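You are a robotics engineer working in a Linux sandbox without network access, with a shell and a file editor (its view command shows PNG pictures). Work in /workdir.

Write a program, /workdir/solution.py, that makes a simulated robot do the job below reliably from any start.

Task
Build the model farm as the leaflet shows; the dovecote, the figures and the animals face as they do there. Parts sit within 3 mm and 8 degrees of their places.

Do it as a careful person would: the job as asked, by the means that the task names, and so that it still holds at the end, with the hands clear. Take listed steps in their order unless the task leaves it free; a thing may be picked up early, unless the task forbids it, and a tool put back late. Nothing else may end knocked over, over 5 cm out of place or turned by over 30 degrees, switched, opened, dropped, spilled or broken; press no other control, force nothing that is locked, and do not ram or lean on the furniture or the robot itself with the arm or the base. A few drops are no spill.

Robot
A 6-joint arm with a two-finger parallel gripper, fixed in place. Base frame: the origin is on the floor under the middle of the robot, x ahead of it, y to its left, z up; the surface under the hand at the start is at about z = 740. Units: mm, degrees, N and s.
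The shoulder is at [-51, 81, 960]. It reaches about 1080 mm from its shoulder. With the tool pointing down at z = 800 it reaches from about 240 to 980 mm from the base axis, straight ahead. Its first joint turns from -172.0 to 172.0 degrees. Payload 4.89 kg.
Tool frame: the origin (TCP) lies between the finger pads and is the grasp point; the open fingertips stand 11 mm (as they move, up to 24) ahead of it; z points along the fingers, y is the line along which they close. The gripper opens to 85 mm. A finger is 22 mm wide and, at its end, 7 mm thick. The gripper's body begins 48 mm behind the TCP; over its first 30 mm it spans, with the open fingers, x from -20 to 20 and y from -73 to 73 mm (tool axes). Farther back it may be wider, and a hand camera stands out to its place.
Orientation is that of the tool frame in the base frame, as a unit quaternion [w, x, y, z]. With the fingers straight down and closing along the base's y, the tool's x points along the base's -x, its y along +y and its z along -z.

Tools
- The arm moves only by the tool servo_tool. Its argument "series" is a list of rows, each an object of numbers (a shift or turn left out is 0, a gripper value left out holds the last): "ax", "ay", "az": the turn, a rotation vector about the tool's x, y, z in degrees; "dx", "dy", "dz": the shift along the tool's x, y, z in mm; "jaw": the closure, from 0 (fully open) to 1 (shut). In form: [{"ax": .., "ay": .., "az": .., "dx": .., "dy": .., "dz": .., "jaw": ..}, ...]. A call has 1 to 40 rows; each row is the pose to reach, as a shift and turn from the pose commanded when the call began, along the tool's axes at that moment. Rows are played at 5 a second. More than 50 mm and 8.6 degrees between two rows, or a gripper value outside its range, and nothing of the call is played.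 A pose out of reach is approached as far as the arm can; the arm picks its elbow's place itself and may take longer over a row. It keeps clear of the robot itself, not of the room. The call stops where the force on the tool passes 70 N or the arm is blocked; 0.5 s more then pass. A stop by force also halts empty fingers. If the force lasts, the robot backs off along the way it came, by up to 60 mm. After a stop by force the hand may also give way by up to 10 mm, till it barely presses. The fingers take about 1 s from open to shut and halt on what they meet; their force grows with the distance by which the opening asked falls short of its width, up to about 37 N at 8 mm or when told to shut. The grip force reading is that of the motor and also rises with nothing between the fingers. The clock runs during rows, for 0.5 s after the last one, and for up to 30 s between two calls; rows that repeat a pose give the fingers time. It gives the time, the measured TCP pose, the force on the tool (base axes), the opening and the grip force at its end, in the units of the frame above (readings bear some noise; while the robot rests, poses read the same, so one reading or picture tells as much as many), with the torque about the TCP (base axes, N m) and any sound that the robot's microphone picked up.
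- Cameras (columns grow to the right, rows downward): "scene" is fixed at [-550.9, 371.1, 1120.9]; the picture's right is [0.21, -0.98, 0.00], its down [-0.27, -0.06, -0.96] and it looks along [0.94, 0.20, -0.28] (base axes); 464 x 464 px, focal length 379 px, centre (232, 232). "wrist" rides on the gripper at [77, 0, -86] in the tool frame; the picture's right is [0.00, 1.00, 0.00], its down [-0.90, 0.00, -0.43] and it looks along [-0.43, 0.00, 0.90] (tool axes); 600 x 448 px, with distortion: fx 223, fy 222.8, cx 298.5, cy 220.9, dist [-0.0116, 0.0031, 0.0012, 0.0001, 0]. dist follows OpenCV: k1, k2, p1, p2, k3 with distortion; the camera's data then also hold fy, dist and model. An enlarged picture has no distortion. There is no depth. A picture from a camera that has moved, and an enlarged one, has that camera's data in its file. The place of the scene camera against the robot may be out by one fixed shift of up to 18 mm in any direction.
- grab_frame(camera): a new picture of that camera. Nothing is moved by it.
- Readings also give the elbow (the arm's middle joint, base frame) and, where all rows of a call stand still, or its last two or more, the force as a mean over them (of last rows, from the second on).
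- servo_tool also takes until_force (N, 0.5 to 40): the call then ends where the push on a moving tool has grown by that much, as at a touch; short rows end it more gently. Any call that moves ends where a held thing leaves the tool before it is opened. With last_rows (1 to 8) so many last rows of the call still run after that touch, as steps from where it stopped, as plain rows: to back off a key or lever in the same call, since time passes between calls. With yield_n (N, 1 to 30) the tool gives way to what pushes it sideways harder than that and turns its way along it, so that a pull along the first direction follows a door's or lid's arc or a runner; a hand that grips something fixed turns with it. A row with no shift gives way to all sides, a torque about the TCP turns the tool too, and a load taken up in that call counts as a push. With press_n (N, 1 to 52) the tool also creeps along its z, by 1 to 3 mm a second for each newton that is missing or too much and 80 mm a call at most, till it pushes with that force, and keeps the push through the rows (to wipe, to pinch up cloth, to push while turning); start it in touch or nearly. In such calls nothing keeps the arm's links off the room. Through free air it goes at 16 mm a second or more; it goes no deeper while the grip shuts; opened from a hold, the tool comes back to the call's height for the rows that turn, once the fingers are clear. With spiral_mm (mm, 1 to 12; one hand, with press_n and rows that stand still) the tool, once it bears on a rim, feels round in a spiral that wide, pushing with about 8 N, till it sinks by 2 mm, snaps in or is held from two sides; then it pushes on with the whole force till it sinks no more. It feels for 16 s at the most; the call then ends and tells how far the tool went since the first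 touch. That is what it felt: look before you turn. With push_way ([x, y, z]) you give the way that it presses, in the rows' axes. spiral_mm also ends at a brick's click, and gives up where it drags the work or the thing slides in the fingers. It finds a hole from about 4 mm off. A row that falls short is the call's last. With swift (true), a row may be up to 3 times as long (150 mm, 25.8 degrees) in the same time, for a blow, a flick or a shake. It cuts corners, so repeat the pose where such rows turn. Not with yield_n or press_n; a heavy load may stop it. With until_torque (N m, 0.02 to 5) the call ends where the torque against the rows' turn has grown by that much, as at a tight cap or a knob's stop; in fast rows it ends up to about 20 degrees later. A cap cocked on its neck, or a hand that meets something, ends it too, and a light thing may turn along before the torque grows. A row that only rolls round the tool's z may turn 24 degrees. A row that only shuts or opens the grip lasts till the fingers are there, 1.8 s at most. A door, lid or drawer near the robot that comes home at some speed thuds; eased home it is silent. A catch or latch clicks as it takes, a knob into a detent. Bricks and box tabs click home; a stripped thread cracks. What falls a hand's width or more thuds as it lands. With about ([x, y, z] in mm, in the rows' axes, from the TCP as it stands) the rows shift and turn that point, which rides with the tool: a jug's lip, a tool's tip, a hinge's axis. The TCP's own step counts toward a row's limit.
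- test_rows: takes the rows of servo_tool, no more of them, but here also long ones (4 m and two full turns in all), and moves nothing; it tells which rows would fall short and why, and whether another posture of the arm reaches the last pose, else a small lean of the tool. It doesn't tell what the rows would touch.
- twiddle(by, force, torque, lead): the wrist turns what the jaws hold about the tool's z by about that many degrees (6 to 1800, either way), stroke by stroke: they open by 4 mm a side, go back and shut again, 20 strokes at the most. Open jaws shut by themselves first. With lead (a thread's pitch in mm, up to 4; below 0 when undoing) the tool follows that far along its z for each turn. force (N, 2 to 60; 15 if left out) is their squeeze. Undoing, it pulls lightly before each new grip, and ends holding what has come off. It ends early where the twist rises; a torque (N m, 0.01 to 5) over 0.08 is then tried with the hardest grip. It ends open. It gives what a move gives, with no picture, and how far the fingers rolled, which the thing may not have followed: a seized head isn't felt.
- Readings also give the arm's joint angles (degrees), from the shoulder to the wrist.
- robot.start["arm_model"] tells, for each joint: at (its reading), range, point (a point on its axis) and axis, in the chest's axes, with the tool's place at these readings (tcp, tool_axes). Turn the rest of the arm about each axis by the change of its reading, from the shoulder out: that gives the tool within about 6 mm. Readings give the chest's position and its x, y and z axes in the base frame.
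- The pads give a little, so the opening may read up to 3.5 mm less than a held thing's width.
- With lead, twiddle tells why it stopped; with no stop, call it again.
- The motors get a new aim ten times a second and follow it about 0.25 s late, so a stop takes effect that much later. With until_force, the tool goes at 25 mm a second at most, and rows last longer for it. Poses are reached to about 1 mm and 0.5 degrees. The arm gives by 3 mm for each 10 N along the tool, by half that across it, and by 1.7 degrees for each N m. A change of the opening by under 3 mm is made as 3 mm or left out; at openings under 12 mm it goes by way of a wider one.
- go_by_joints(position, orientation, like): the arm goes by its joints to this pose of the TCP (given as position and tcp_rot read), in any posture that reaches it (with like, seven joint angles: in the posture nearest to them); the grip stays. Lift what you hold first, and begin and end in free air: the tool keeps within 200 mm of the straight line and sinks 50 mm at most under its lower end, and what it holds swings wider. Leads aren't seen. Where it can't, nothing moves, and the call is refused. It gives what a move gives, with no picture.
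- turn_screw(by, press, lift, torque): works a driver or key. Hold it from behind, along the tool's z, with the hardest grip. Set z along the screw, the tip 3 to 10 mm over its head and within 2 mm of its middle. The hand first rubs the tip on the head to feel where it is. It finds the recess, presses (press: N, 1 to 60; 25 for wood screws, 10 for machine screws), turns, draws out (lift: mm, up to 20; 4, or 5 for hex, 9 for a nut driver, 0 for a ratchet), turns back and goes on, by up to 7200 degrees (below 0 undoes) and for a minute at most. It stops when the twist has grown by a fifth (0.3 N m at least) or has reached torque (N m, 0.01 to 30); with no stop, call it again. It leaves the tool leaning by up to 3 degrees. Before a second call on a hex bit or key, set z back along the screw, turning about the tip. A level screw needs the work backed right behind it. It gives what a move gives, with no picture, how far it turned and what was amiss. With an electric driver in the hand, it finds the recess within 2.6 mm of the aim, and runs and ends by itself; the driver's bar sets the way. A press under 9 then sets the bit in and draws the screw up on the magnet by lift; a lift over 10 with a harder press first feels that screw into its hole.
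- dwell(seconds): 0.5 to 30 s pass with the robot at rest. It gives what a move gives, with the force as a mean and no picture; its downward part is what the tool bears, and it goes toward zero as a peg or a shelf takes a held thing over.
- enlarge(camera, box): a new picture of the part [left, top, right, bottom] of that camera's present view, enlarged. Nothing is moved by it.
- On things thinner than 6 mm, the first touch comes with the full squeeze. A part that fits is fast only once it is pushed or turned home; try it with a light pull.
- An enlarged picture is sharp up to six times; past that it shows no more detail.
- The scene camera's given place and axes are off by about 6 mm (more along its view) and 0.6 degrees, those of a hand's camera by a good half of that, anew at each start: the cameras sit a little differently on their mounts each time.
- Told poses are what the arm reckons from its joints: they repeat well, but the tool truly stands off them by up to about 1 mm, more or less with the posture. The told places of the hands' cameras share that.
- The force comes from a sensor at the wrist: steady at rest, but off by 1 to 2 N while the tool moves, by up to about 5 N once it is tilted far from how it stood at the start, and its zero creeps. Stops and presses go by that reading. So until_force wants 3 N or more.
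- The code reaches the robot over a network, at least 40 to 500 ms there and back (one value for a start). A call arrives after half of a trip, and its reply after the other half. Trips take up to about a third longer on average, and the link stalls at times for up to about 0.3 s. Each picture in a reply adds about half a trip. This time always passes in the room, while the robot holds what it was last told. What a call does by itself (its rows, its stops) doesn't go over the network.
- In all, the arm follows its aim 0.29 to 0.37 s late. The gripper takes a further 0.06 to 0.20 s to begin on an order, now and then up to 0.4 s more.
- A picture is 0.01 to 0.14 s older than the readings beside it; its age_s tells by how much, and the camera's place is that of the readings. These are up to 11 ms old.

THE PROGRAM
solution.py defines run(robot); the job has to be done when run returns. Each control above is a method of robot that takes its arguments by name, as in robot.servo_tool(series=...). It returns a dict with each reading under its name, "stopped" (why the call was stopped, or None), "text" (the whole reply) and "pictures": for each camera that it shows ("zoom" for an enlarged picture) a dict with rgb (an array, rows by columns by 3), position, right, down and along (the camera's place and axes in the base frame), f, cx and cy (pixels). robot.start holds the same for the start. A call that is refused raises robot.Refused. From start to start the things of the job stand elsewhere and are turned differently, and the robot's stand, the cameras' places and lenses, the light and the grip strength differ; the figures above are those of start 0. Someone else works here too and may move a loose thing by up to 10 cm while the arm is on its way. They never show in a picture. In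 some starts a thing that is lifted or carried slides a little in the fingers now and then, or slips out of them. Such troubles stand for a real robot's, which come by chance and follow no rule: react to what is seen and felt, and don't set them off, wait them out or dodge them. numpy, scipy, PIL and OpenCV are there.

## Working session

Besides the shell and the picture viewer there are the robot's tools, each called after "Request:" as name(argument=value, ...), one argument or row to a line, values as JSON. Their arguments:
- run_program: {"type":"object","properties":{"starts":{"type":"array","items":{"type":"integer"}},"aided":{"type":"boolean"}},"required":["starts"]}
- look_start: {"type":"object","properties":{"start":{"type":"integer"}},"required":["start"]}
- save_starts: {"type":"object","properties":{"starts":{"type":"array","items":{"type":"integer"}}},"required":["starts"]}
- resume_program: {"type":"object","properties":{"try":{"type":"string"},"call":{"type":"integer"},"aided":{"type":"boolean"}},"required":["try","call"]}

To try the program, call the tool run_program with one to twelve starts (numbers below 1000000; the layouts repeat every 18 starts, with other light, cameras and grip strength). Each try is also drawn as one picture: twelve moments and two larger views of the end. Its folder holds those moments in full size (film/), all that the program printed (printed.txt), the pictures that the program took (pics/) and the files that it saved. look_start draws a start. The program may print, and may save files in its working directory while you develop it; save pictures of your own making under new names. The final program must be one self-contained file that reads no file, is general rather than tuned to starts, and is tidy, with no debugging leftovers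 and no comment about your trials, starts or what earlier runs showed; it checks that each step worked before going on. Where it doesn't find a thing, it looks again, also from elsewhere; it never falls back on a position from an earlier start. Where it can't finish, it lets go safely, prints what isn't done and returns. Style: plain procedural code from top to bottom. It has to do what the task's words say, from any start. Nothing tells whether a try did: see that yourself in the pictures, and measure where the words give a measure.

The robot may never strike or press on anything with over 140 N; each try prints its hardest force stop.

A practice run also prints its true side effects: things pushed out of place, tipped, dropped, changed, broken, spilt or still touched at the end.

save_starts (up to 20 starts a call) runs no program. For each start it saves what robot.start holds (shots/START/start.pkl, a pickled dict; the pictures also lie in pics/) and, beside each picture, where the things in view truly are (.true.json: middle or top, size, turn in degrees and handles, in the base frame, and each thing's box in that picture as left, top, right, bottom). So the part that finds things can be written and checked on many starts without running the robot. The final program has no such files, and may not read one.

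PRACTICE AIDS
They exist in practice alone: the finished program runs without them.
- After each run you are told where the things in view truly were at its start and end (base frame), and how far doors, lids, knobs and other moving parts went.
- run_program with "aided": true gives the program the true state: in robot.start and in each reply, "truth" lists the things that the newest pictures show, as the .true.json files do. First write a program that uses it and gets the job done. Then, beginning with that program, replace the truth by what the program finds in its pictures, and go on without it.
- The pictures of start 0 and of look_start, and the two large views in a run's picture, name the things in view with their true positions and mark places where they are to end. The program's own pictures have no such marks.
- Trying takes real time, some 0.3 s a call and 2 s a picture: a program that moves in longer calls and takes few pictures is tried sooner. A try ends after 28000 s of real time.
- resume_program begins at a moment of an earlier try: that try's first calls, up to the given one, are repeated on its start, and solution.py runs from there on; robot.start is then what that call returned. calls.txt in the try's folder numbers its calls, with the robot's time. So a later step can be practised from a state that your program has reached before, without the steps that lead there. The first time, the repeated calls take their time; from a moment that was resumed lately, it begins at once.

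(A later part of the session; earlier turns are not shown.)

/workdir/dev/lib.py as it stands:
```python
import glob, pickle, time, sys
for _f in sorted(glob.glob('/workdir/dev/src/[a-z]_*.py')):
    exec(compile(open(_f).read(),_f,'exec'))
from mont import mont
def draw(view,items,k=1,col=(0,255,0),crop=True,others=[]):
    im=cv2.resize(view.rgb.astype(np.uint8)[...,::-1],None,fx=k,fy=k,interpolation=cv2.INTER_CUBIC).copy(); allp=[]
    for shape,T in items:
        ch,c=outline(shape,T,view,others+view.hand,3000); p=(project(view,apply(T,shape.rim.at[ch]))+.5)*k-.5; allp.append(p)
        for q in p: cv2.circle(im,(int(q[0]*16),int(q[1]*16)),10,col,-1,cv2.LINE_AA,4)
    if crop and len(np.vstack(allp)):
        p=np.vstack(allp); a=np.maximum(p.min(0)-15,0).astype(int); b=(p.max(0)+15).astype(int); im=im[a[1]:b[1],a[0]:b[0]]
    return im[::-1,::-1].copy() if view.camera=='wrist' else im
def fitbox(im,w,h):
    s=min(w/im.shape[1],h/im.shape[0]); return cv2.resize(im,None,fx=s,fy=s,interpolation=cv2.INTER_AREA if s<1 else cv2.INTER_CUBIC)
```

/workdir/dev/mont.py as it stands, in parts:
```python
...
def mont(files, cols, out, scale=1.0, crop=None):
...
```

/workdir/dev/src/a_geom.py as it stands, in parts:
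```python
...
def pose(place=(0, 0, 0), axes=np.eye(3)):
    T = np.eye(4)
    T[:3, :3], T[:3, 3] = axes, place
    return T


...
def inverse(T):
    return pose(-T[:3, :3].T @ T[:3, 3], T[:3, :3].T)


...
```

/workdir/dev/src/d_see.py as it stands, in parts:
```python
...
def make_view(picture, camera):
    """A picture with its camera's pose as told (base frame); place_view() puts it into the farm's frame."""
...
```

View /workdir/start0/pics/000_scene.png

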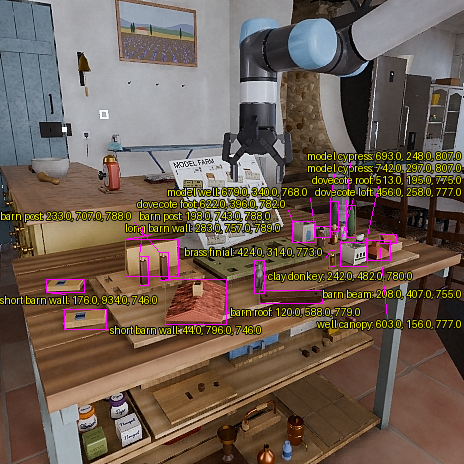

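View /workdir/start0/pics/000_wrist.png

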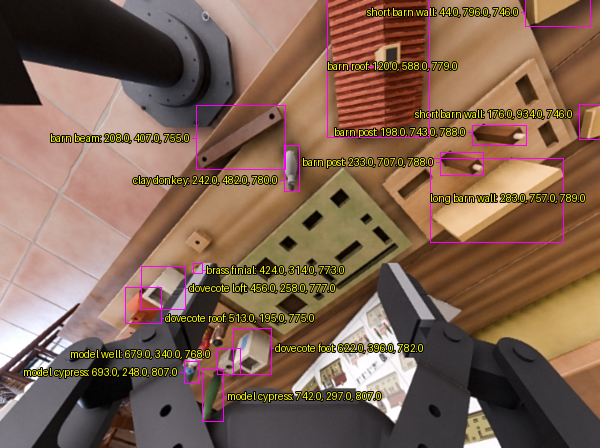

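View /workdir/dev/m1.png

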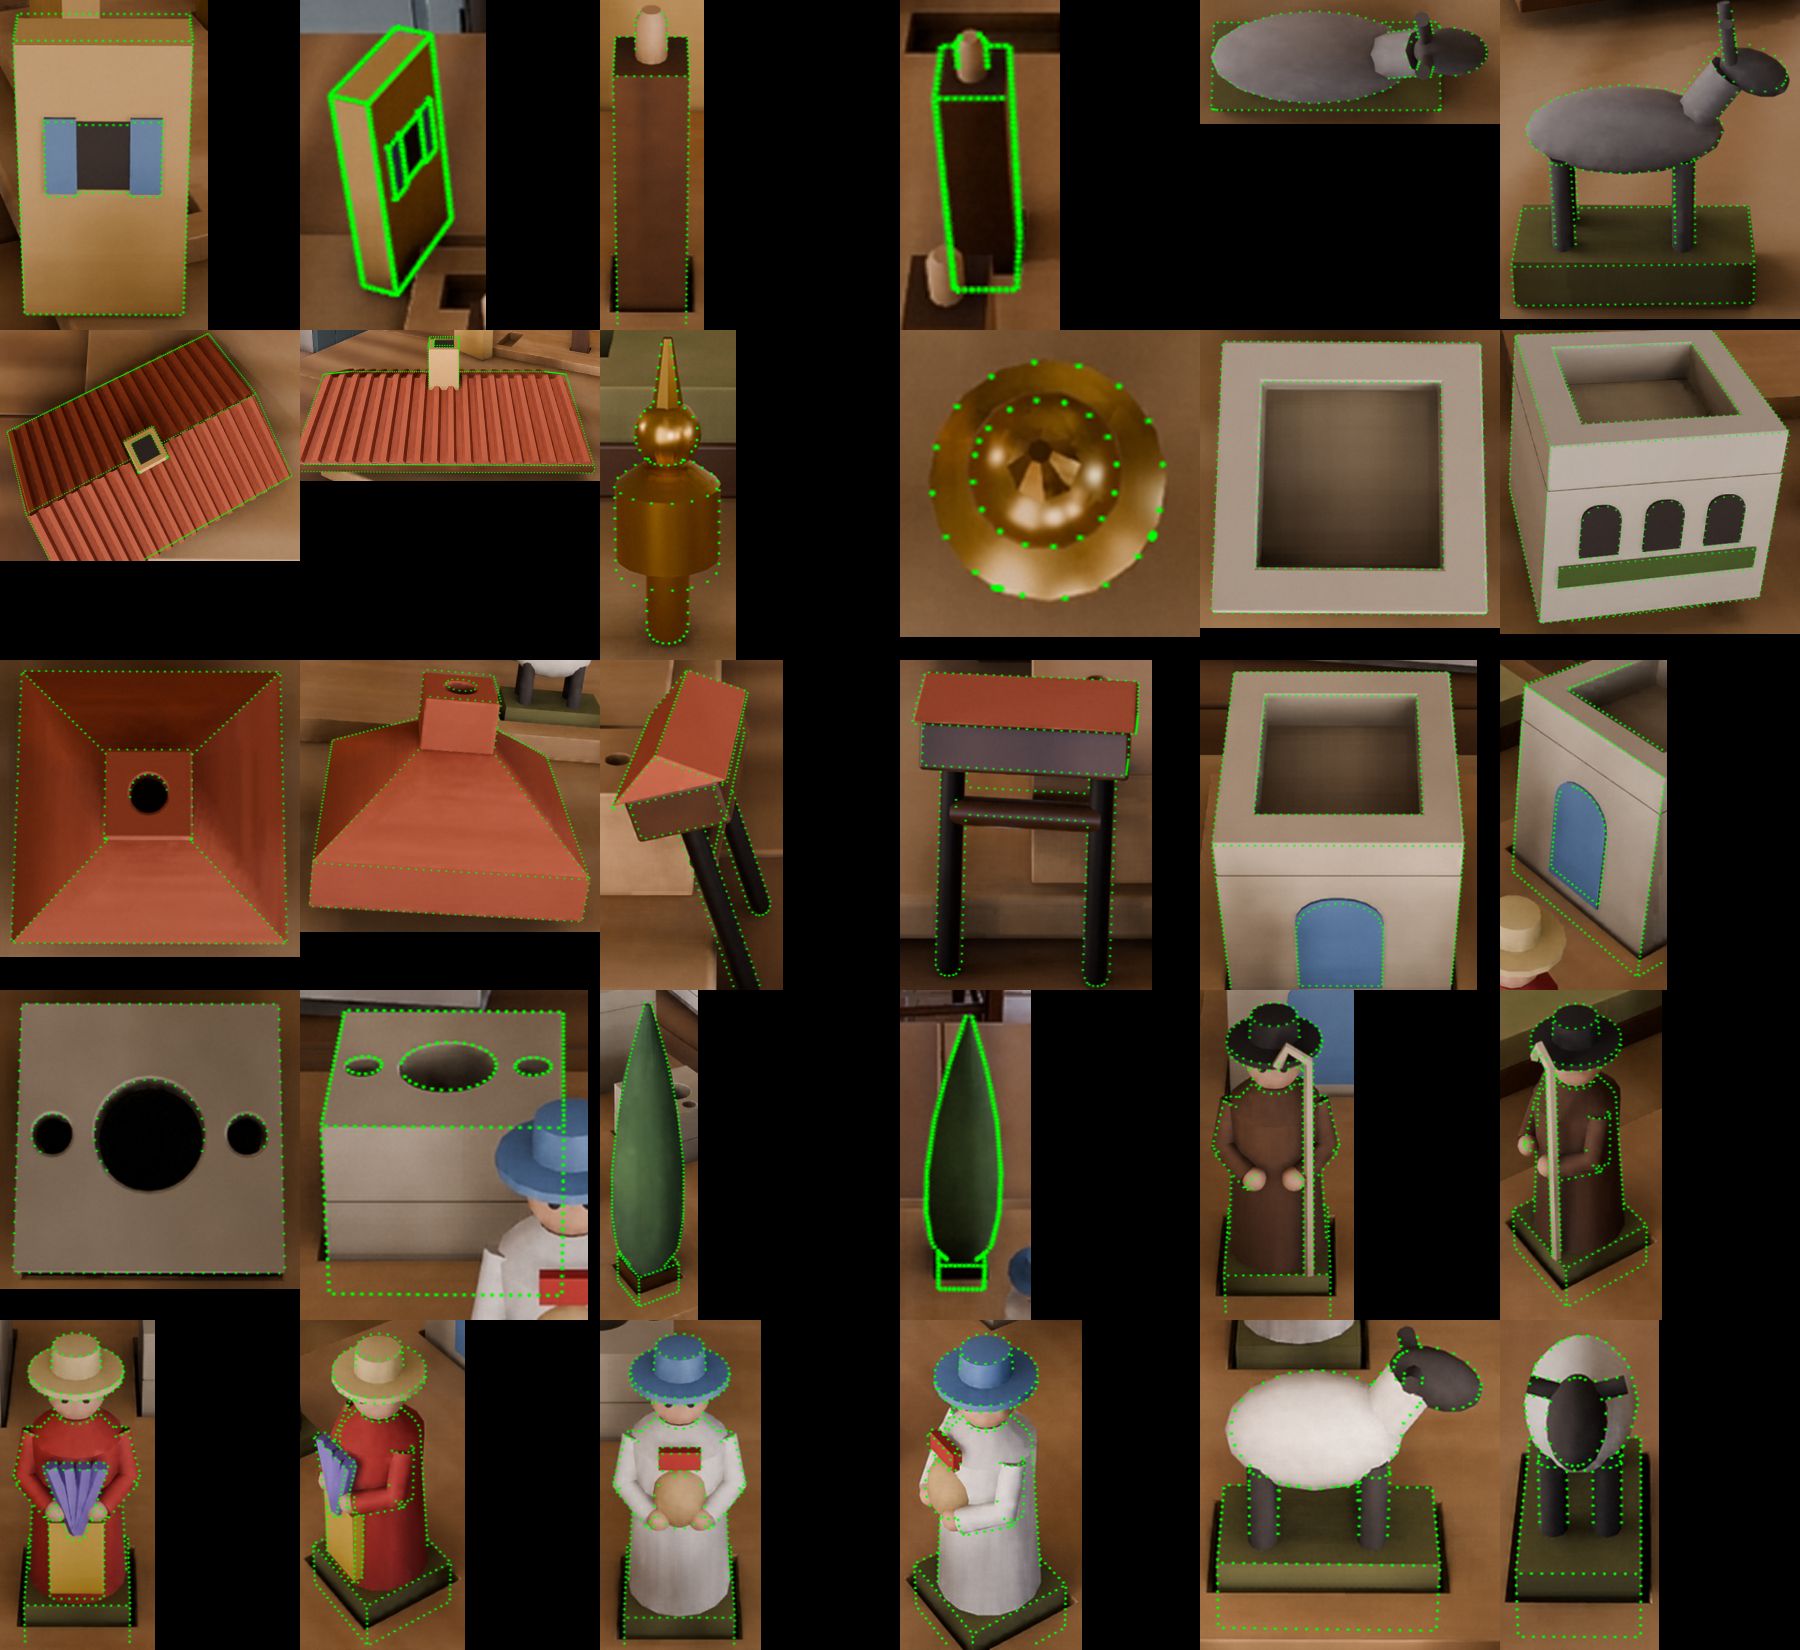

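```bash
cd /workdir; cat dev/tune.py dev/mont.py; cat solution.py; cat shots/0/pics/000_wrist.true.json | head -60; ls runs runs/008_start3 runs/008_start3/pics | head -60
```

```text
from lib import *
import lib, re, ast
from scipy.spatial import cKDTree
def tune(fn,cases,iters=4,write=True,prior=1.0):
    """cases: (builder name, T, views, others, slack)"""
    src=open('/workdir/dev/src/b_parts.py').read(); m=re.search(r'def %s\(.*?(?=\n\n\n|\Z)'%fn,src,re.S); text=m.group(0)
    toks=list(re.finditer(r'(?<![\w.])\d+\.\d+',text)); p0=np.array([float(t.group()) for t in toks])
    def txt(p,fmt='%.4f'):
        o=text
        for t,v in reversed(list(zip(toks,p))): o=o[:t.start()]+fmt%v+o[t.end():]
        return o
    def build(p):
        g=dict(vars(lib)); exec(txt(p),g); return {n:model(g[n](),1.) for n in set(c[0] for c in cases)}
    p=p0.copy(); Ts=[c[1] for c in cases]
    for it in range(iters):
        ms=build(p); obs=[]; sh=[]
        for k,(n,_,vs,oth,slack) in enumerate(cases):
            Ts[k],s=fit_pose(ms[n],Ts[k],vs,oth,(2,1,.7,.5),slack,around=Ts[k] if slack is not None else None); sh+=list(s)
            for v in vs:
                ch,c=outline(ms[n],Ts[k],v,oth+v.hand,3000)
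                if len(ch)<8: continue
                px,nr,sc=edge_frames(v,apply(Ts[k],ms[n].rim.at[ch]),ms[n].rim.way[ch]@Ts[k][:3,:3].T)
                off,con=find_edges(v,px,nr,max(1.5,sc.mean()*(1.6 if it<2 else .9))); g=con>.025
                obs.append((k,v,(px+nr*off[:,None])[g],nr[g],sc[g],px[g],np.clip(con[g]/.06,0,1)*min(1,sc.mean()/4)))
        def res(ms,dT=None):
            r=[]
            for k,v,q,nr,sc,px,w in obs:
                n=cases[k][0]; T=Ts[k] if dT is None or dT[0]!=k else Ts[k]@nudge(dT[1])
                ch,c=outline(ms[n],T,v,[],5000); p2,n2,_=edge_frames(v,apply(T,ms[n].rim.at[ch]),ms[n].rim.way[ch]@T[:3,:3].T)
                fe=lambda p,n:np.c_[p,4*(n[:,0]**2-n[:,1]**2),8*n[:,0]*n[:,1]]
                j=cKDTree(fe(p2,n2)).query(fe(px,nr))[1]; r.append(((q-p2[j])*n2[j]).sum(1)*np.sign((n2[j]*nr).sum(1))/sc)
            return np.concatenate(r)
        r0=res(ms); w=np.concatenate([o[6] for o in obs]); J=[np.clip((res(build(p+.2*e))-r0)/.2,-1.5,1.5) for e in np.eye(len(p))]; pri=[prior]*len(p)
        for k,c in enumerate(cases):
            J+=[(res(ms,(k,.1*e))-r0)/.1 for e in np.eye(6)]; pri+=list(c[4] if c[4] is not None else [5]*6)
        J=np.array(J).T; pri=np.array(pri,float); d=np.zeros(J.shape[1]); x0=np.r_[p-p0,np.zeros(len(d)-len(p))]
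        for wd in (1,.6,.4,.3):
            W=w/(1+((r0+J@d)/wd)**2); d=-np.linalg.solve(J.T@(J*W[:,None])+np.diag(1/pri**2),J.T@(W*r0)+x0/pri**2)
        p=p+d[:len(p)]
        for k in range(len(cases)): Ts[k]=Ts[k]@nudge(d[len(p)+6*k:][:6])
        if it in(0,iters-1): print(fn,'it',it,'mad',np.round(np.median(abs(r0)),3),'share',np.round(np.nanmean(sh),2),end='; ')
    print([f'{a}->{b:.2f}' for a,b in zip(p0,p) if abs(a-b)>.15],[np.round(T[:3,3],1).tolist() for T in Ts][:3])
    if write:
        src=open('/workdir/dev/src/b_parts.py').read(); open('/workdir/dev/src/b_parts.py','w').write(src.replace(text,txt(p,'%.1f'))); exec(txt(p,'%.1f'),vars(lib))
    return Ts
if __name__=='__main__':
    from chk import S,VW
    tray=[(solid([box(WOOD,(2000,2000,10))]),np.eye(4),-.05)]
    def case(n):
        T0,vs=S[n]; intray=n in('post','dovecote_foot','well','cypress','shepherd','flower_seller','hen_keeper','sheep')
        return (n,T0,[VW(*v) for v in vs],tray if intray else [],None if n=='canopy' else (5,5,.02 if intray else .5,.05,.05,5))
    for fn in sys.argv[1:]:
        tune(fn,[case(n) for n in ({'figure':['shepherd','flower_seller','hen_keeper']}.get(fn,[fn]))])
import sys, cv2, numpy as np
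def mont(files, cols, out, scale=1.0, crop=None):
    ims=[]
    for f in files:
        im=cv2.imread(f) if isinstance(f,str) else f
        if crop: im=im[crop[1]:crop[3],crop[0]:crop[2]]
        if scale!=1: im=cv2.resize(im,None,fx=scale,fy=scale,interpolation=cv2.INTER_CUBIC if scale>1 else cv2.INTER_AREA)
        ims.append(im)
    h=max(i.shape[0] for i in ims); w=max(i.shape[1] for i in ims)
    rows=(len(ims)+cols-1)//cols
    M=np.zeros((rows*h,cols*w,3),np.uint8)
    for k,i in enumerate(ims):
        M[k//cols*h:k//cols*h+i.shape[0],k%cols*w:k%cols*w+i.shape[1]]=i
    cv2.imwrite(out,M)
import sys; sys.path.insert(0,'/workdir/dev')
from base import *
def run(robot):
    A=Arm(robot); log=[]
    def V(tag,P,yaw,pitch,dist,w,up=10):
        r=A.view(uv(*P),yaw+45,pitch,dist,w,up)
        if r: log.append((tag,r))
    def S(tag,P,w):
        pic=robot.start['pictures']['scene']; d=np.array(P)-pic['position']; z=d@pic['along']
        c=np.array([232+pic['f']*(d@pic['right'])/z,232+pic['f']*(d@pic['down'])/z]); h=w*pic['f']/z/2; c=np.clip(c,h,464-h)
        r=robot.dwell(seconds=0.5); r['pictures']=robot.enlarge(camera='scene',box=[int(c[0]-h),int(c[1]-h),int(c[0]+h),int(c[1]+h)])['pictures']; log.append((tag,r))
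    if abs(robot.start['position'][0]-522.6)<1:
        for y,p in ((0,5),(-20,70),(90,60)): V('loft',(190,505,777),y,p,230,100)
        for y,p in ((0,5),(-10,75)): V('droof',(275,500,777),y,p,230,100)
        for y,p in ((0,5),(0,60),(90,60)): V('canopy',(405,498,770),y,p,230,100)
        V('foot',(210,720,790),0,40,260,100); V('well',(290,720,780),0,5,200,100)
        V('cyp',(365,665,810),60,60,340,120)
        for u,v in ((205,640),(255,640),(305,655)):
            for y,p in ((0,3),(0,55),(55,50)): V('fig',(u,v,790),y,p,280,100)
        for y,p in ((0,5),(0,55),(90,55)): V('sheep',(310,590,775),y,p,250,100)
        V('right',(300,540,752),0,0,380,400,25)
    else:
        for yaw,pitch in ((0,0),(90,10),(-90,10),(155,15),(0,35)): V('plate',(140,555,772),yaw,pitch,280,330,22)
        pic=robot.start['pictures']['scene']
        P=uv(50,560,900); d=P-pic['position']; h=np.degrees(np.arctan2(d[1],d[0])); el=np.degrees(np.arctan2(-d[2],np.hypot(d[0],d[1])))
        R=Rz(h)@Ry(-el)@DOWN
        for jaw in (0,.4,.75,1):
            A.go(P,R,jaw=jaw); A.go(P,R,jaw=jaw); S('grip%g'%jaw,P-R[:,2]*50,200)
        A.go(P,R@Rz(-90),jaw=0); S('gripside',P-R[:,2]*80,300)
        A.go([262,495,900],Rz(-45)@DOWN,jaw=.5); A.go([262,495,803],A.R,until_force=5)
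        print(A.go(A.p,A.R,jaw=1)['text']); log.append(('held',robot.grab_frame(camera='wrist')))
        print(A.go([262,495,1000],A.R)['text']); 
        A.go(uv(-100,560,1000),Rz(h)@Ry(80)@DOWN); S('under',A.p,240); log.append(('held',robot.grab_frame(camera='wrist')))
        A.go(uv(-100,560,1000),Rz(h)@Ry(25)@DOWN@Rz(-90)); S('under',A.p,200)
        A.go(uv(-100,560,1000),Rz(h)@Ry(25)@DOWN); S('under',A.p,200)
        A.go(uv(0,300,950),Rz(45)@DOWN); V('close',(0,400,750),0,50,250,100)
    pickle.dump(log,open('log.pkl','wb'))
{"time_s": 0.0, "things": [{"name": "long barn wall", "centre": [283.0, 757.0, 789.0], "size": [130.0, 12.0, 75.0], "yaw": -45.0, "tilt": 0, "foot_top_z": [752.0, 827.0], "box": [430, 158, 563, 242]}, {"name": "short barn wall", "centre": [44.0, 796.0, 746.0], "size": [12.0, 38.0, 75.0], "yaw": -82.0, "tilt": 90, "foot_top_z": [740.0, 752.0], "box": [525, -6, 590, 26]}, {"name": "short barn wall", "centre": [176.0, 934.0, 746.0], "size": [12.0, 38.0, 75.0], "yaw": 124.0, "tilt": 90, "foot_top_z": [740.0, 752.0], "box": [579, 104, 605, 139]}, {"name": "barn post", "centre": [198.0, 743.0, 788.0], "size": [14.0, 14.0, 73.0], "yaw": -45.0, "tilt": 0, "foot_top_z": [752.0, 825.0], "box": [472, 125, 526, 145]}, {"name": "barn post", "centre": [233.0, 707.0, 788.0], "size": [14.0, 14.0, 73.0], "yaw": -45.0, "tilt": 0, "foot_top_z": [752.0, 825.0], "box": [440, 152, 483, 175]}, {"name": "clay donkey", "centre": [242.0, 482.0, 780.0], "size": [53.0, 18.0, 56.0], "yaw": 3.0, "tilt": 0, "foot_top_z": [752.0, 808.0], "box": [284, 145, 299, 191]}, {"name": "barn beam", "centre": [208.0, 407.0, 755.0], "size": [140.0, 18.0, 12.0], "yaw": -61.0, "tilt": 19, "foot_top_z": [740.0, 770.0], "box": [196, 105, 285, 169]}, {"name": "barn roof", "centre": [120.0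, 588.0, 779.0], "size": [150.0, 106.0, 54.0], "yaw": -170.0, "tilt": 0, "foot_top_z": [752.0, 806.0], "box": [327, -6, 429, 137]}, {"name": "dovecote foot", "centre": [622.0, 396.0, 782.0], "size": [48.0, 48.0, 60.0], "yaw": -45.0, "tilt": 0, "foot_top_z": [752.0, 812.0], "box": [233, 328, 271, 374]}, {"name": "dovecote loft", "centre": [456.0, 258.0, 777.0], "size": [48.0, 48.0, 50.0], "yaw": -45.0, "tilt": 0, "foot_top_z": [752.0, 802.0], "box": [141, 266, 185, 309]}, {"name": "dovecote roof", "centre": [513.0, 195.0, 775.0], "size": [56.0, 56.0, 47.0], "yaw": -45.0, "tilt": 0, "foot_top_z": [752.0, 799.0], "box": [125, 287, 161, 323]}, {"name": "brass finial", "centre": [424.0, 314.0, 773.0], "size": [14.0, 14.0, 42.0], "yaw": -77.0, "tilt": 0, "foot_top_z": [752.0, 794.0], "box": [193, 263, 202, 273]}, {"name": "model cypress", "centre": [742.0, 297.0, 807.0], "size": [25.0, 25.0, 110.0], "yaw": -45.0, "tilt": 0, "foot_top_z": [752.0, 862.0], "box": [202, 369, 223, 421]}, {"name": "model cypress", "centre": [693.0, 248.0, 807.0], "size": [25.0, 25.0, 110.0], "yaw": -45.0, "tilt": 0, "foot_top_z": [752.0, 862.0], "box": [184, 361, 199, 383]}, {"name": "model well", "centre": [679.0, 340.0, 768.0], "size": [38.0, 38.0, 32.0], "yaw": -45.0, "tilt": 0, "foot_top_z": [752.0, 784.0], "box": [217, 348, 240, 374]}, {"name": "well canopy", "centre": [603.0, 156.0, 777.0], "size": [40.0, 22.0, 57.0], "yaw": -62.0, "tilt": 56, "foot_top_z": [752.0, 802.0]}]}runs:
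002_start3
003_start3
004_start3
005_start3
006_start3
007_start16
007_start3
008_start2
008_start3

runs/008_start3:
calls.txt
film
film.png
log.pkl
pics
printed.txt
solution.py

runs/008_start3/pics:
000_scene.json
000_scene.png
000_wrist.json
000_wrist.png
003_zoom.json
003_zoom.png
007_zoom.json
007_zoom.png
011_zoom.json
011_zoom.png
014_zoom.json
014_zoom.png
018_zoom.json
018_zoom.png
021_zoom.json
021_zoom.png
025_zoom.json
025_zoom.png
029_zoom.json
029_zoom.png
033_zoom.json
033_zoom.png
036_zoom.json
036_zoom.png
040_zoom.json
040_zoom.png
044_zoom.json
044_zoom.png
047_zoom.json
047_zoom.png
051_zoom.json
051_zoom.png
054_zoom.json
054_zoom.png
058_zoom.json
058_zoom.png
061_zoom.json
061_zoom.png
065_zoom.json
```

```bash
cd /workdir/dev; cat > tr.py <<'E'
import json,glob,numpy as np
def truth(s):
    d={}
    for f in sorted(glob.glob(f'/workdir/shots/{s}/pics/*.true.json')):
        for t in json.load(open(f))['things']: d[(t['name'],tuple(t['centre']))]=t
    return list(d.values())
def W(c): return np.array([(c[0]-c[1])*.70711,(c[0]+c[1])*.70711,c[2]-752])
def origin(s):
    for t in truth(s):
        if t['name']=='long barn wall': w=W(t['centre']); return np.array([round((w[0]+275+10)/50)*50-10,round((w[1]-80-5)/50)*50+5,0])
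if __name__=='__main__':
  for s in range(18):
    o=origin(s); out=[]
    for t in truth(s):
        p=W(t['centre'])-o; y=(t['yaw']+45+180)%360-180; n=t['name'].replace('barn ','').replace('model ','').replace('dovecote ','d').split()[-1] if 'wall' not in t['name'] else t['name'][:2]
        if abs(y)<3 and t['tilt']==0 and n in('lo','post','dfoot','cypress','well','dloft','droof'): continue
        out.append(f"{n}({p[0]:.0f},{p[1]:.0f},{t['foot_top_z'][0]-752:.0f}..{t['foot_top_z'][1]-752:.0f},y{y:.0f}"+(f",t{t['tilt']})" if t['tilt'] else ')'))
    print(s,o[:2],' '.join(out))
E
python tr.py; cat tune.out
```

```text
0 [-60 655] sh(-472,-61,-12..0,y-37,t90) sh(-476,130,-12..0,y169,t90) donkey(-110,-143,0..56,y48) beam(-81,-220,-12..18,y-16,t19) roof(-271,-154,0..54,y-125) finial(138,-133,0..42,y-32) canopy(376,-118,0..50,y-17,t56)
1 [ 90 755] sh(-391,80,0..75,y0) sh(-418,-39,0..75,y18) donkey(-217,10,0..56,y0) beam(-42,-209,0..12,y-3) roof(-261,-117,0..54,y113) dloft(226,-114,0..50,y177) droof(285,-202,0..47,y43) finial(25,-159,0..42,y-8) canopy(399,-218,-18..41,y20,t144)
2 [140 655] sh(-295,-38,0..75,y108) sh(-390,5,0..75,y0) donkey(-218,10,0..56,y0) beam(-40,-217,-12..20,y15,t21) roof(-305,-120,0..54,y0) finial(71,-144,0..42,y176) canopy(366,-103,-10..34,y78,t78)
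3 [-10 655] sh(-390,80,0..75,y0) sh(-415,-31,0..75,y70) donkey(-194,-104,0..56,y100) beam(-74,-230,-12..6,y178,t90) roof(-381,-148,0..54,y28) finial(-102,-138,0..42,y92) canopy(415,-156,-15..46,y-96,t17)
4 [ 40 655] sh(-477,97,-12..0,y-180,t90) sh(-471,-64,-12..0,y126,t90) donkey(-217,10,0..56,y0) beam(-80,-201,0..12,y158) roof(-283,-101,0..55,y-33,t1) finial(6,-115,0..42,y59) canopy(413,-178,-10..23,y-38,t78)
5 [ 40 655] sh(-390,80,0..75,y0) sh(-418,-4,0..75,y-1) donkey(-210,-77,0..56,y42) beam(-33,-154,0..12,y23) roof(-362,-116,0..54,y168) finial(72,-168,0..42,y21) canopy(393,-202,-11..23,y-153,t77)
6 [ 40 705] sh(-423,78,0..75,y-6) sh(-390,6,0..75,y0) donkey(-199,-161,0..56,y-80) beam(41,-186,0..12,y157) roof(-337,-124,0..54,y118) finial(24,-123,0..42,y-102) canopy(360,-226,-22..26,y-106,t78)
7 [ 40 655] sh(-468,74,-12..0,y103,t90) sh(-390,5,0..75,y0) donkey(-217,10,0..56,y0) beam(-117,-172,0..12,y-8) roof(-283,-122,0..54,y73) droof(281,-201,0..47,y-55) finial(144,-152,0..42,y-31) canopy(369,-185,-9..23,y-46,t79)
8 [ 90 755] sh(-424,-52,0..75,y-130) sh(-483,31,-12..0,y151,t90) donkey(-217,10,0..56,y0) beam(-35,-165,0..12,y13) roof(-269,-114,0..54,y5) finial(193,-203,0..42,y87) canopy(143,-209,-13..28,y-53,t94)
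9 [ 40 655] sh(-469,-59,-12..26,y-86,t90) sh(-469,46,-12..0,y-170,t90) donkey(-217,10,0..56,y0) beam(-16,-226,-12..0,y178) roof(-270,-97,0..55,y-33) droof(285,-183,0..47,y63) finial(171,8,0..42,y20) canopy(452,-24,-18..41,y123,t144)
10 [ 40 555] sh(-390,81,0..75,y0) sh(-396,-54,0..75,y-15) donkey(-217,10,0..56,y0) beam(50,-204,0..12,y173) roof(-263,-152,0..54,y-57) finial(33,-119,0..42,y-28) canopy(487,-198,-21..11,y85,t79)
11 [ 40 705] sh(-299,-53,0..75,y-1) sh(-474,-125,-12..0,y-4,t90) donkey(-105,-169,0..56,y57) beam(-186,-171,0..12,y87) roof(-302,-164,0..54,y162) finial(-19,-164,0..42,y97) canopy(461,-207,-18..41,y83,t144)
12 [-10 705] sh(-390,80,0..75,y0) sh(-416,-94,0..75,y-141) donkey(-162,-124,0..56,y170) beam(-51,-199,0..12,y-27) roof(-302,-163,0..54,y-174) finial(137,-161,0..42,y48) canopy(419,-188,-18..41,y88,t144)
13 [ 40 705] sh(-325,-64,0..75,y0) sh(-420,-80,0..75,y-51) donkey(-183,-112,0..56,y88) beam(28,-185,0..12,y173) roof(-307,-174,0..54,y-5) finial(-152,-198,0..42,y-76) canopy(406,-195,-10..23,y-56,t78)
14 [ 90 705] sh(-422,-100,0..75,y-153) sh(-390,5,0..75,y0) donkey(-341,-239,-13..6,y179,t91) beam(-31,-163,0..12,y16) roof(-305,-120,0..54,y0) finial(75,-131,0..42,y-145) canopy(450,-227,-18..41,y113,t144)
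15 [ 40 655] sh(-390,80,0..75,y0) sh(-353,-46,0..75,y77) donkey(-217,10,0..56,y0) beam(-210,-127,0..12,y89) roof(-343,-154,0..54,y102) finial(101,-215,-12..30,y-94) canopy(420,-38,-12..45,y79)
16 [ 40 555] sh(-391,80,0..75,y0) sh(-418,-66,0..75,y-80) donkey(-217,10,0..56,y0) beam(-121,-239,-12..0,y-178,t180) roof(-244,-97,0..55,y-103) finial(51,-136,0..42,y-165) canopy(412,-212,-18..41,y26,t144)
17 [-10 655] sh(-390,80,0..75,y0) sh(-390,5,0..75,y0) donkey(34,-167,0..56,y134) beam(-136,-179,0..12,y93) roof(-381,-165,0..54,y113) finial(-51,-218,-12..30,y40) canopy(138,-246,-22..11,y142,t79)
short_wall it 0 mad 0.084 share 0.8; short_wall it 3 mad 0.081 share 0.86; ['18.0->18.45', '5.9->6.06', '36.0->36.91', '1.2->1.01', '7.0->7.15', '20.0->20.23', '6.1->5.84', '35.0->36.33'] [[-414.6, -30.2, 0.1]]
post it 0 mad 0.108 share 0.94; post it 3 mad 0.101 share 0.94; ['1.7->1.87'] [[-325.0, 10.2, 0.0]]
barn_roof it 0 mad 0.396 share 0.64; barn_roof it 3 mad 0.187 share 0.69; ['6.0->7.35', '10.1->10.46', '33.0->33.44'] [[-381.1, -147.9, 0.1]]
dovecote_foot it 0 mad 0.133 share 0.84; dovecote_foot it 3 mad 0.145 share 0.92; ['18.0->18.19', '12.0->10.42'] [[219.9, 65.1, -0.0]]
dovecote_roof it 0 mad 0.127 share 0.92; dovecote_roof it 3 mad 0.082 share 0.96; ['10.0->10.53', '8.0->8.53', '7.0->7.17'] [[284.9, -155.0, 0.0]]
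finial it 0 mad 0.101 share 1.0; finial it 3 mad 0.06 share 1.0; ['2.8->2.96', '4.2->4.42', '4.2->4.47', '4.2->4.37', '2.0->1.71'] [[-103.1, -137.7, 0.1]]
well it 0 mad 0.095 share 0.94; well it 3 mad 0.082 share 0.94; ['6.0->5.81'] [[299.9, 65.1, 0.0]]
canopy it 0 mad 0.24 share 0.9; canopy it 3 mad 0.088 share 0.99; ['1.7->1.45', '2.5->2.22', '2.5->2.24', '31.0->31.25', '31.0->31.23', '16.0->16.83', '41.0->40.55', '49.0->49.39'] [[423.1, -157.3, -11.7]]
cypress it 0 mad 0.292 share 0.75; cypress it 3 mad 0.177 share 0.84; ['12.0->12.29', '7.0->7.42', '11.5->11.30', '6.0->6.85'] [[374.8, 9.9, 0.0]]
donkey it 0 mad 0.167 share 0.9; donkey it 3 mad 0.096 share 0.98; ['11.0->11.70', '1.0->1.84', '36.0->36.85', '12.5->11.81', '39.5->39.94', '19.0->18.34', '49.5->50.16', '23.3->22.82', '49.5->49.90', '7.3->7.07', '4.0->4.21', '13.5->14.13', '10.5->9.69', '19.5->18.25', '18.5->17.32', '4.5->3.54'] [[-194.0, -106.0, 0.3]]
sheep it 0 mad 0.129 share 0.94; sheep it 3 mad 0.063 share 0.98; ['12.0->12.21', '12.5->12.88', '6.5->6.98', '11.0->11.81', '38.0->37.75', '3.5->4.07', '38.0->37.67', '6.6->7.22', '9.5->9.77', '11.5->12.01', '40.5->40.31', '6.5->6.75'] [[324.8, -70.0, -0.0]]
figure it 0 mad 0.274 share 0.81; figure it 3 mad 0.215 share 0.82; [] [[209.8, -20.1, 0.0], [264.7, -19.7, 0.0], [319.7, -10.0, 0.0]]
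shepherd it 0 mad 0.211 share 0.84; shepherd it 3 mad 0.162 share 0.9; ['6.5->7.11', '10.5->10.82', '6.5->6.94'] [[209.7, -19.9, 0.0]]
hen_keeper it 0 mad 0.281 share 0.8; hen_keeper it 3 mad 0.188 share 0.83; ['9.0->8.79', '39.0->39.80', '6.0->6.29', '2.0->1.81', '9.5->9.08'] [[319.7, -10.1, 0.0]]
flower_seller it 0 mad 0.313 share 0.79; flower_seller it 3 mad 0.211 share 0.8; ['9.9->10.89', '1.5->0.90', '12.3->11.96'] [[264.7, -19.8, 0.0]]
```

```bash
cd /workdir/dev; cat > t1.py <<'E'
from lib import *
L=pickle.load(open('../runs/008_start2/log.pkl','rb'))
for i,(t,r) in enumerate(L):
    p=list(r['pictures'].values())[0]; print(i,t,p['rgb'].shape,np.round(p['along'],3),round(p['f']),round(p['cx'],1),round(p['cy'],1),np.round(r.get('tcp_rot',0),3))
mont([L[i][1]['pictures']['zoom']['rgb'][...,::-1] for i in (5,7,9,11,13,14)],3,'m2.png',1.3)
E
python t1.py; cat ../runs/008_start2/pics/000_wrist.json; python -c "
import pickle;s=pickle.load(open('/workdir/shots/0/start.pkl','rb'));print(s.keys());print({k:v for k,v in s['pictures']['wrist'].items() if k!='rgb'})"
```

```text
0 plate (447, 600, 3) [ 0.263  0.263 -0.928] 398 300.9 387.5 [-0.03  -0.38   0.925 -0.01 ]
1 plate (447, 600, 3) [-0.375  0.371 -0.85 ] 398 300.9 387.5 [-0.019  0.923 -0.382 -0.052]
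2 plate (447, 600, 3) [ 0.377 -0.375 -0.847] 398 300.9 387.5 [ 0.054  0.382  0.922 -0.021]
3 plate (447, 600, 3) [ 0.592  0.593 -0.545] 398 300.9 387.5 [ 0.251 -0.368  0.889  0.104]
4 grip0 (464, 464, 3) [ 0.832 -0.458 -0.311] 2664 317.7 317.7 [ 0.155  0.23   0.96  -0.036]
5 grip0.4 (464, 464, 3) [ 0.832 -0.458 -0.311] 2664 317.7 317.7 [ 0.155  0.23   0.96  -0.036]
6 grip0.75 (464, 464, 3) [ 0.832 -0.458 -0.311] 2664 317.7 317.7 [ 0.155  0.23   0.96  -0.036]
7 grip1 (464, 464, 3) [ 0.832 -0.458 -0.311] 2664 317.7 317.7 [ 0.155  0.23   0.96  -0.036]
8 gripside (464, 464, 3) [ 0.832 -0.458 -0.311] 1750 288.3 326.7 [ 0.084 -0.515  0.842 -0.135]
9 held (448, 600, 3) [ 0.302 -0.307 -0.903] 223 298.5 220.9 0
10 under (464, 464, 3) [ 0.832 -0.458 -0.311] 1959 384.1 322.6 [-0.625  0.18   0.745  0.151]
11 held (448, 600, 3) [-0.725  0.372 -0.58 ] 223 298.5 220.9 0
12 under (464, 464, 3) [ 0.832 -0.458 -0.311] 2347 416.1 338.8 [-0.113 -0.51   0.833  0.185]
13 under (464, 464, 3) [ 0.832 -0.458 -0.311] 2347 416.1 338.8 [-0.212  0.228  0.949  0.049]
14 close (447, 600, 3) [ 0.48   0.518 -0.708] 1323 302.9 458.0 [ 0.158 -0.407  0.898  0.059]
{"position": [378.1, -121.1, 1130.7], "right": [-0.0011, 1.0, -0.0006], "down": [0.9029, 0.0012, 0.4297], "along": [0.4297, 0.0, -0.9029], "f": 223.0, "cx": 298.5, "cy": 220.9, "fy": 222.8, "dist": [-0.0116, 0.0031, 0.0012, 0.0001, 0], "model": "radial", "age_s": 0.039}dict_keys(['stopped', 'text', 't', 'position', 'tcp_rot', 'contact_force', 'ft_torque', 'grip_width', 'finger_force', 'joint angles', 'elbow', 'chest position', 'chest axes', 'pictures', 'arm_model'])
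{'position': array([ 177.6,  492.7, 1089.4]), 'right': array([6.e-04, 1.e+00, 7.e-04]), 'down': array([ 9.021e-01, -8.000e-04,  4.317e-01]), 'along': array([ 4.317e-01,  3.000e-04, -9.021e-01]), 'f': 223.0, 'cx': 298.5, 'cy': 220.9, 'fy': 222.8, 'dist': array([-0.0116,  0.0031,  0.0012,  0.0001,  0.    ]), 'model': 'radial', 'age_s': 0.017}Traceback (most recent call last):
  File "/workdir/dev/t1.py", line 5, in <module>
    mont([L[i][1]['pictures']['zoom']['rgb'][...,::-1] for i in (5,7,9,11,13,14)],3,'m2.png',1.3)
          ~~~~~~~~~~~~~~~~~~~^^^^^^^^
KeyError: 'zoom'
```

View /workdir/dev/m2.png

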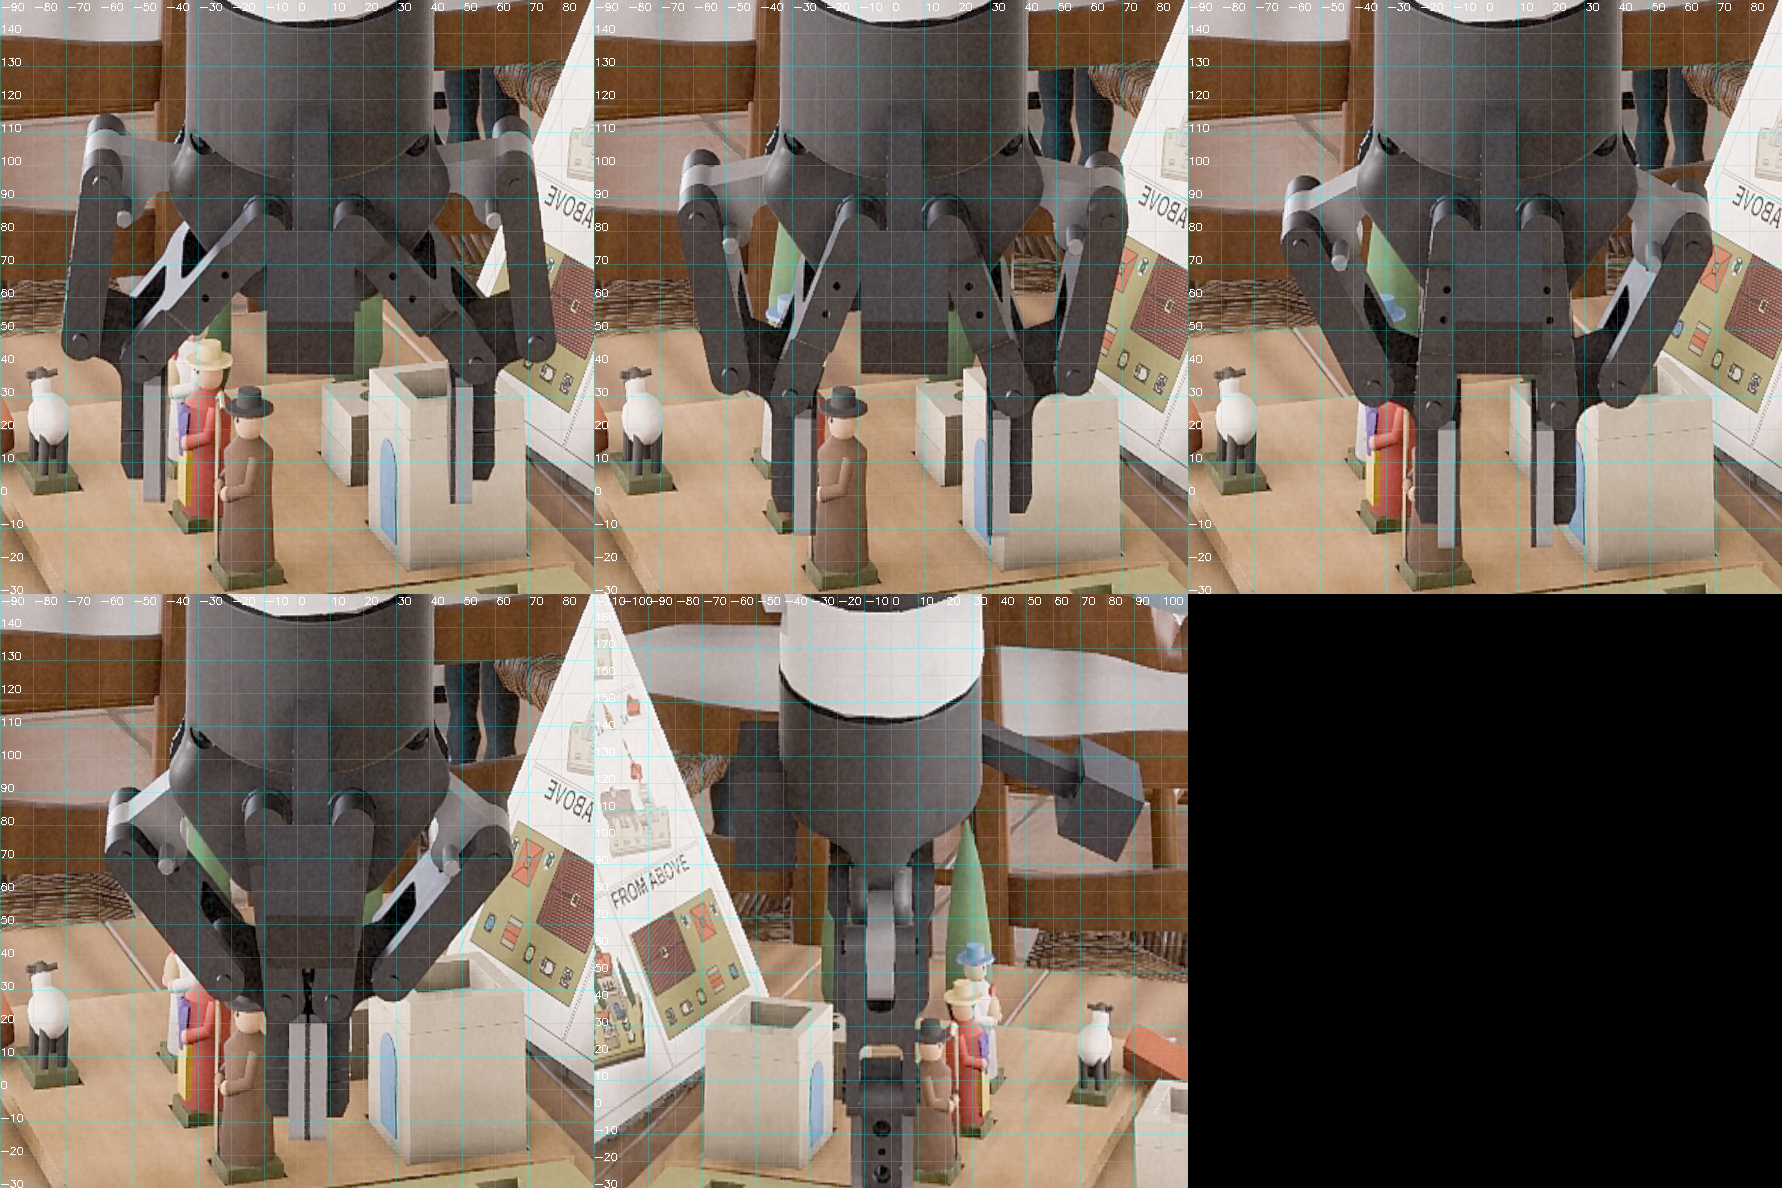

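```bash
cd /workdir/dev; cat > t1.py <<'E'
from lib import *
np.set_printoptions(suppress=True,linewidth=200)
for s in range(0,18,2):
    S=pickle.load(open(f'../shots/{s}/start.pkl','rb')); w=S['pictures']['wrist']
    T=pose(S['position'],Rotation.from_quat(S['tcp_rot'],scalar_first=True).as_matrix()); C=inverse(T)@make_view(w,'wrist').told
    print(s,S['position'],S['tcp_rot'],S['chest position'],np.round(C[:3,3],1),np.round(C[:3,2],3),w['f'],w['cx'],w['cy'],w['rgb'].shape,np.round(S['pictures']['scene']['position']))
print(S['arm_model'])
L=pickle.load(open('../runs/008_start2/log.pkl','rb')); print({k:v for k,v in L[1][1].items() if k!='pictures'})
E
python t1.py; cat src/b_parts.py | sed -n '/^def sheep/,$p'
```

```text
0 [254.7, 492.3, 1003.0] [0.001, 0.0, 1.0, 0.0] [0.1, -0.0, 960.0] [ 76.9   0.4 -86.6] [-0.43   0.     0.903] 223.0 298.5 220.9 (448, 600, 3) [-551.  371. 1121.]
2 [454.0, -120.5, 1044.6] [0.0, -0.001, 1.0, 0.0] [-0.0, 0.0, 959.9] [ 75.9  -0.4 -86.1] [-0.43  -0.001  0.903] 223.0 298.5 220.9 (448, 600, 3) [-568.  869. 1272.]
4 [54.3, 439.4, 1023.1] [0.0, 0.0, 1.0, 0.0] [0.0, 0.0, 959.8] [ 77.4   0.  -86.4] [-0.43  -0.     0.903] 223.0 298.5 220.9 (448, 600, 3) [ 641. -452. 1300.]
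6 [325.5, 284.1, 1086.0] [0.0, 0.0, 1.0, 0.0] [0.0, -0.1, 960.1] [ 76.8  -0.4 -86.3] [-0.432  0.001  0.902] 223.0 298.5 220.9 (448, 600, 3) [ 988. -288. 1161.]
8 [312.0, 397.2, 1020.9] [0.0, -0.001, 1.0, 0.0] [-0.0, 0.2, 960.0] [ 77.2  -0.5 -86.2] [-0.43   0.     0.903] 223.0 298.5 220.9 (448, 600, 3) [ 892. -327. 1193.]
10 [404.0, 270.1, 1071.1] [0.001, -0.001, 1.0, 0.0] [-0.1, 0.0, 960.0] [ 76.9  -0.  -86.3] [-0.429  0.001  0.903] 223.0 298.5 220.9 (448, 600, 3) [ 1036. -1214.  1422.]
12 [421.9, 479.8, 1019.8] [0.0, -0.001, 1.0, 0.0] [-0.0, 0.1, 960.2] [ 76.9  -0.6 -86.2] [-0.429  0.     0.903] 223.0 298.5 220.9 (448, 600, 3) [-383.  739. 1146.]
14 [255.7, 557.0, 1066.4] [0.0, 0.0, 1.0, 0.0] [-0.1, 0.1, 960.0] [ 77.3   0.3 -86.2] [-0.43   0.001  0.903] 223.0 298.5 220.9 (448, 600, 3) [ 929. -458. 1141.]
16 [287.2, 462.6, 1057.5] [0.0, 0.0, 1.0, 0.0] [-0.1, 0.1, 959.9] [ 77.4   0.4 -86.3] [-0.43  -0.001  0.903] 223.0 298.5 220.9 (448, 600, 3) [ 917. -411. 1136.]
{'at': [48.77, 2.01, 0.0, 100.55, 102.6, 90.0, 48.73], 'range': [[-170.0, 170.0], [-95.0, 112.0], [0.0, 0.0], [2.0, 164.0], [-66.0, 273.0], [-170.0, 170.0], [-175.0, 175.0]], 'point': [[60.0, 0.0, 0.0], [-43.8, 91.0, 0.0], [-43.8, 91.0, 0.0], [64.6, 15.8, 424.7], [316.8, 303.6, 339.5], [221.3, 387.3, 339.5], [287.2, 462.5, 239.5]], 'axis': [[0.0, 0.0, 1.0], [-0.752, 0.6591, 0.0], [0.0, 0.0, 0.0], [-0.752, 0.6591, 0.0], [0.752, -0.6591, 0.0], [-0.6591, -0.752, -0.0006], [0.0004, 0.0004, -1.0]], 'slides': [False, False, False, False, False, False, False], 'tcp': [287.3, 462.6, 97.5], 'tool_axes': [[-1.0, -0.0006, -0.0004], [-0.0006, 1.0, 0.0004], [0.0004, 0.0004, -1.0]]}
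{'stopped': None, 'text': 't: 8.3\nposition: [465.2, 319.9, 971.2]\ntcp_rot: [-0.019, 0.923, -0.382, -0.052]\ncontact_force: [0.5, 0.2, -0.5]\nmean force: [0.25, 0.46, -0.15]\nft_torque: [0.0, 0.07, 0.03]\ngrip_width: 85.2\nfinger_force: 0.1\njoint angles: [20.5, 6.5, 0.0, 108.5, 112.2, 84.3, -114.6]\nelbow: [102.9, 23.0, 1382.0]\nchest position: [-0.0, 0.0, 959.9]\nchest axes: [[1.0, 0.0, 0.0], [0.0, 1.0, 0.0], [0.0, 0.0, 1.0]]', 't': 8.3, 'position': [465.2, 319.9, 971.2], 'tcp_rot': [-0.019, 0.923, -0.382, -0.052], 'contact_force': [0.5, 0.2, -0.5], 'mean force': [0.25, 0.46, -0.15], 'ft_torque': [0.0, 0.07, 0.03], 'grip_width': 85.2, 'finger_force': 0.1, 'joint angles': [20.5, 6.5, 0.0, 108.5, 112.2, 84.3, -114.6], 'elbow': [102.9, 23.0, 1382.0], 'chest position': [-0.0, 0.0, 959.9], 'chest axes': [[1.0, 0.0, 0.0], [0.0, 1.0, 0.0], [0.0, 0.0, 1.0]]}
def sheep():
    pieces = [box(MOSS, (32, 18, 12.2)), egg(WHITE, (-2.1, 0, 29.0), (12.9, 8.6, 8.5)),
              rod(WHITE, (7.0, 0, 31), (11.8, 0, 37.8), 4.1), egg(BLACK, (15.0, 0, 37.7), (7.2, 4.3, 4.3), 20)]
    for side in (-1, 1):
        pieces += [rod(BLACK, (x, side * 4.0, 11), (x, side * 4.1, 25), 2.1) for x in (-9.8, 6.5)]
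        pieces += [rod(BLACK, (12.0, side * 2, 40.3), (11, side * 6.7, 41), 1.3)]
    return pieces


def figure(dress, hat, extras):
    pieces = [box(MOSS, (22, 22, 12.0)), lathe(dress, [(10.5, 11), (8.5, 46.0), (4.0, 52.0)]),
              egg(STRAW, (0, 0, 56.5), (5.5, 5.5, 5.5)), lathe(hat, [(9.5, 61.0), (9.5, 62.5)]),
              lathe(hat, [(5.0, 62), (4.6, 68.0)])]
    for side in (-1, 1):
        pieces += [rod(dress, (side * 8.0, 0, 47.5), (side * 10.6, -2.0, 37.5), 2.5),
                   rod(dress, (side * 10.6, -2.0, 37.5), (side * 4.5, -8.5, 34.0), 2.3)]
    return pieces + extras


def shepherd():
    return figure(CLOAK, BLACK, [rod(STRAW, (7.1, -10.8, 11), (6.9, -10.6, 64), 1)])


def flower_seller():
    apron = [(x, y + dy, z) for x in (-5.6, 5.5) for y, z in ((-10.7, 13.4), (-10.9, 33)) for dy in (0, 2)]
    lavender = [(x, y, z) for w, z in ((0.9, 30), (6.4, 47)) for x in (-w, w) for y in (-12.0, -10)]
    return figure(RED, STRAW, [hull(OCHRE, apron), hull(LILAC, lavender)])


def hen_keeper():
    return figure(WHITE, BLUE, [egg(STRAW, (0, -8.8, 39.8), (5.1, 4.0, 6.3)), box(RED, (8.0, 1.8, 4.0), (0, -9.1, 47.1))])
```

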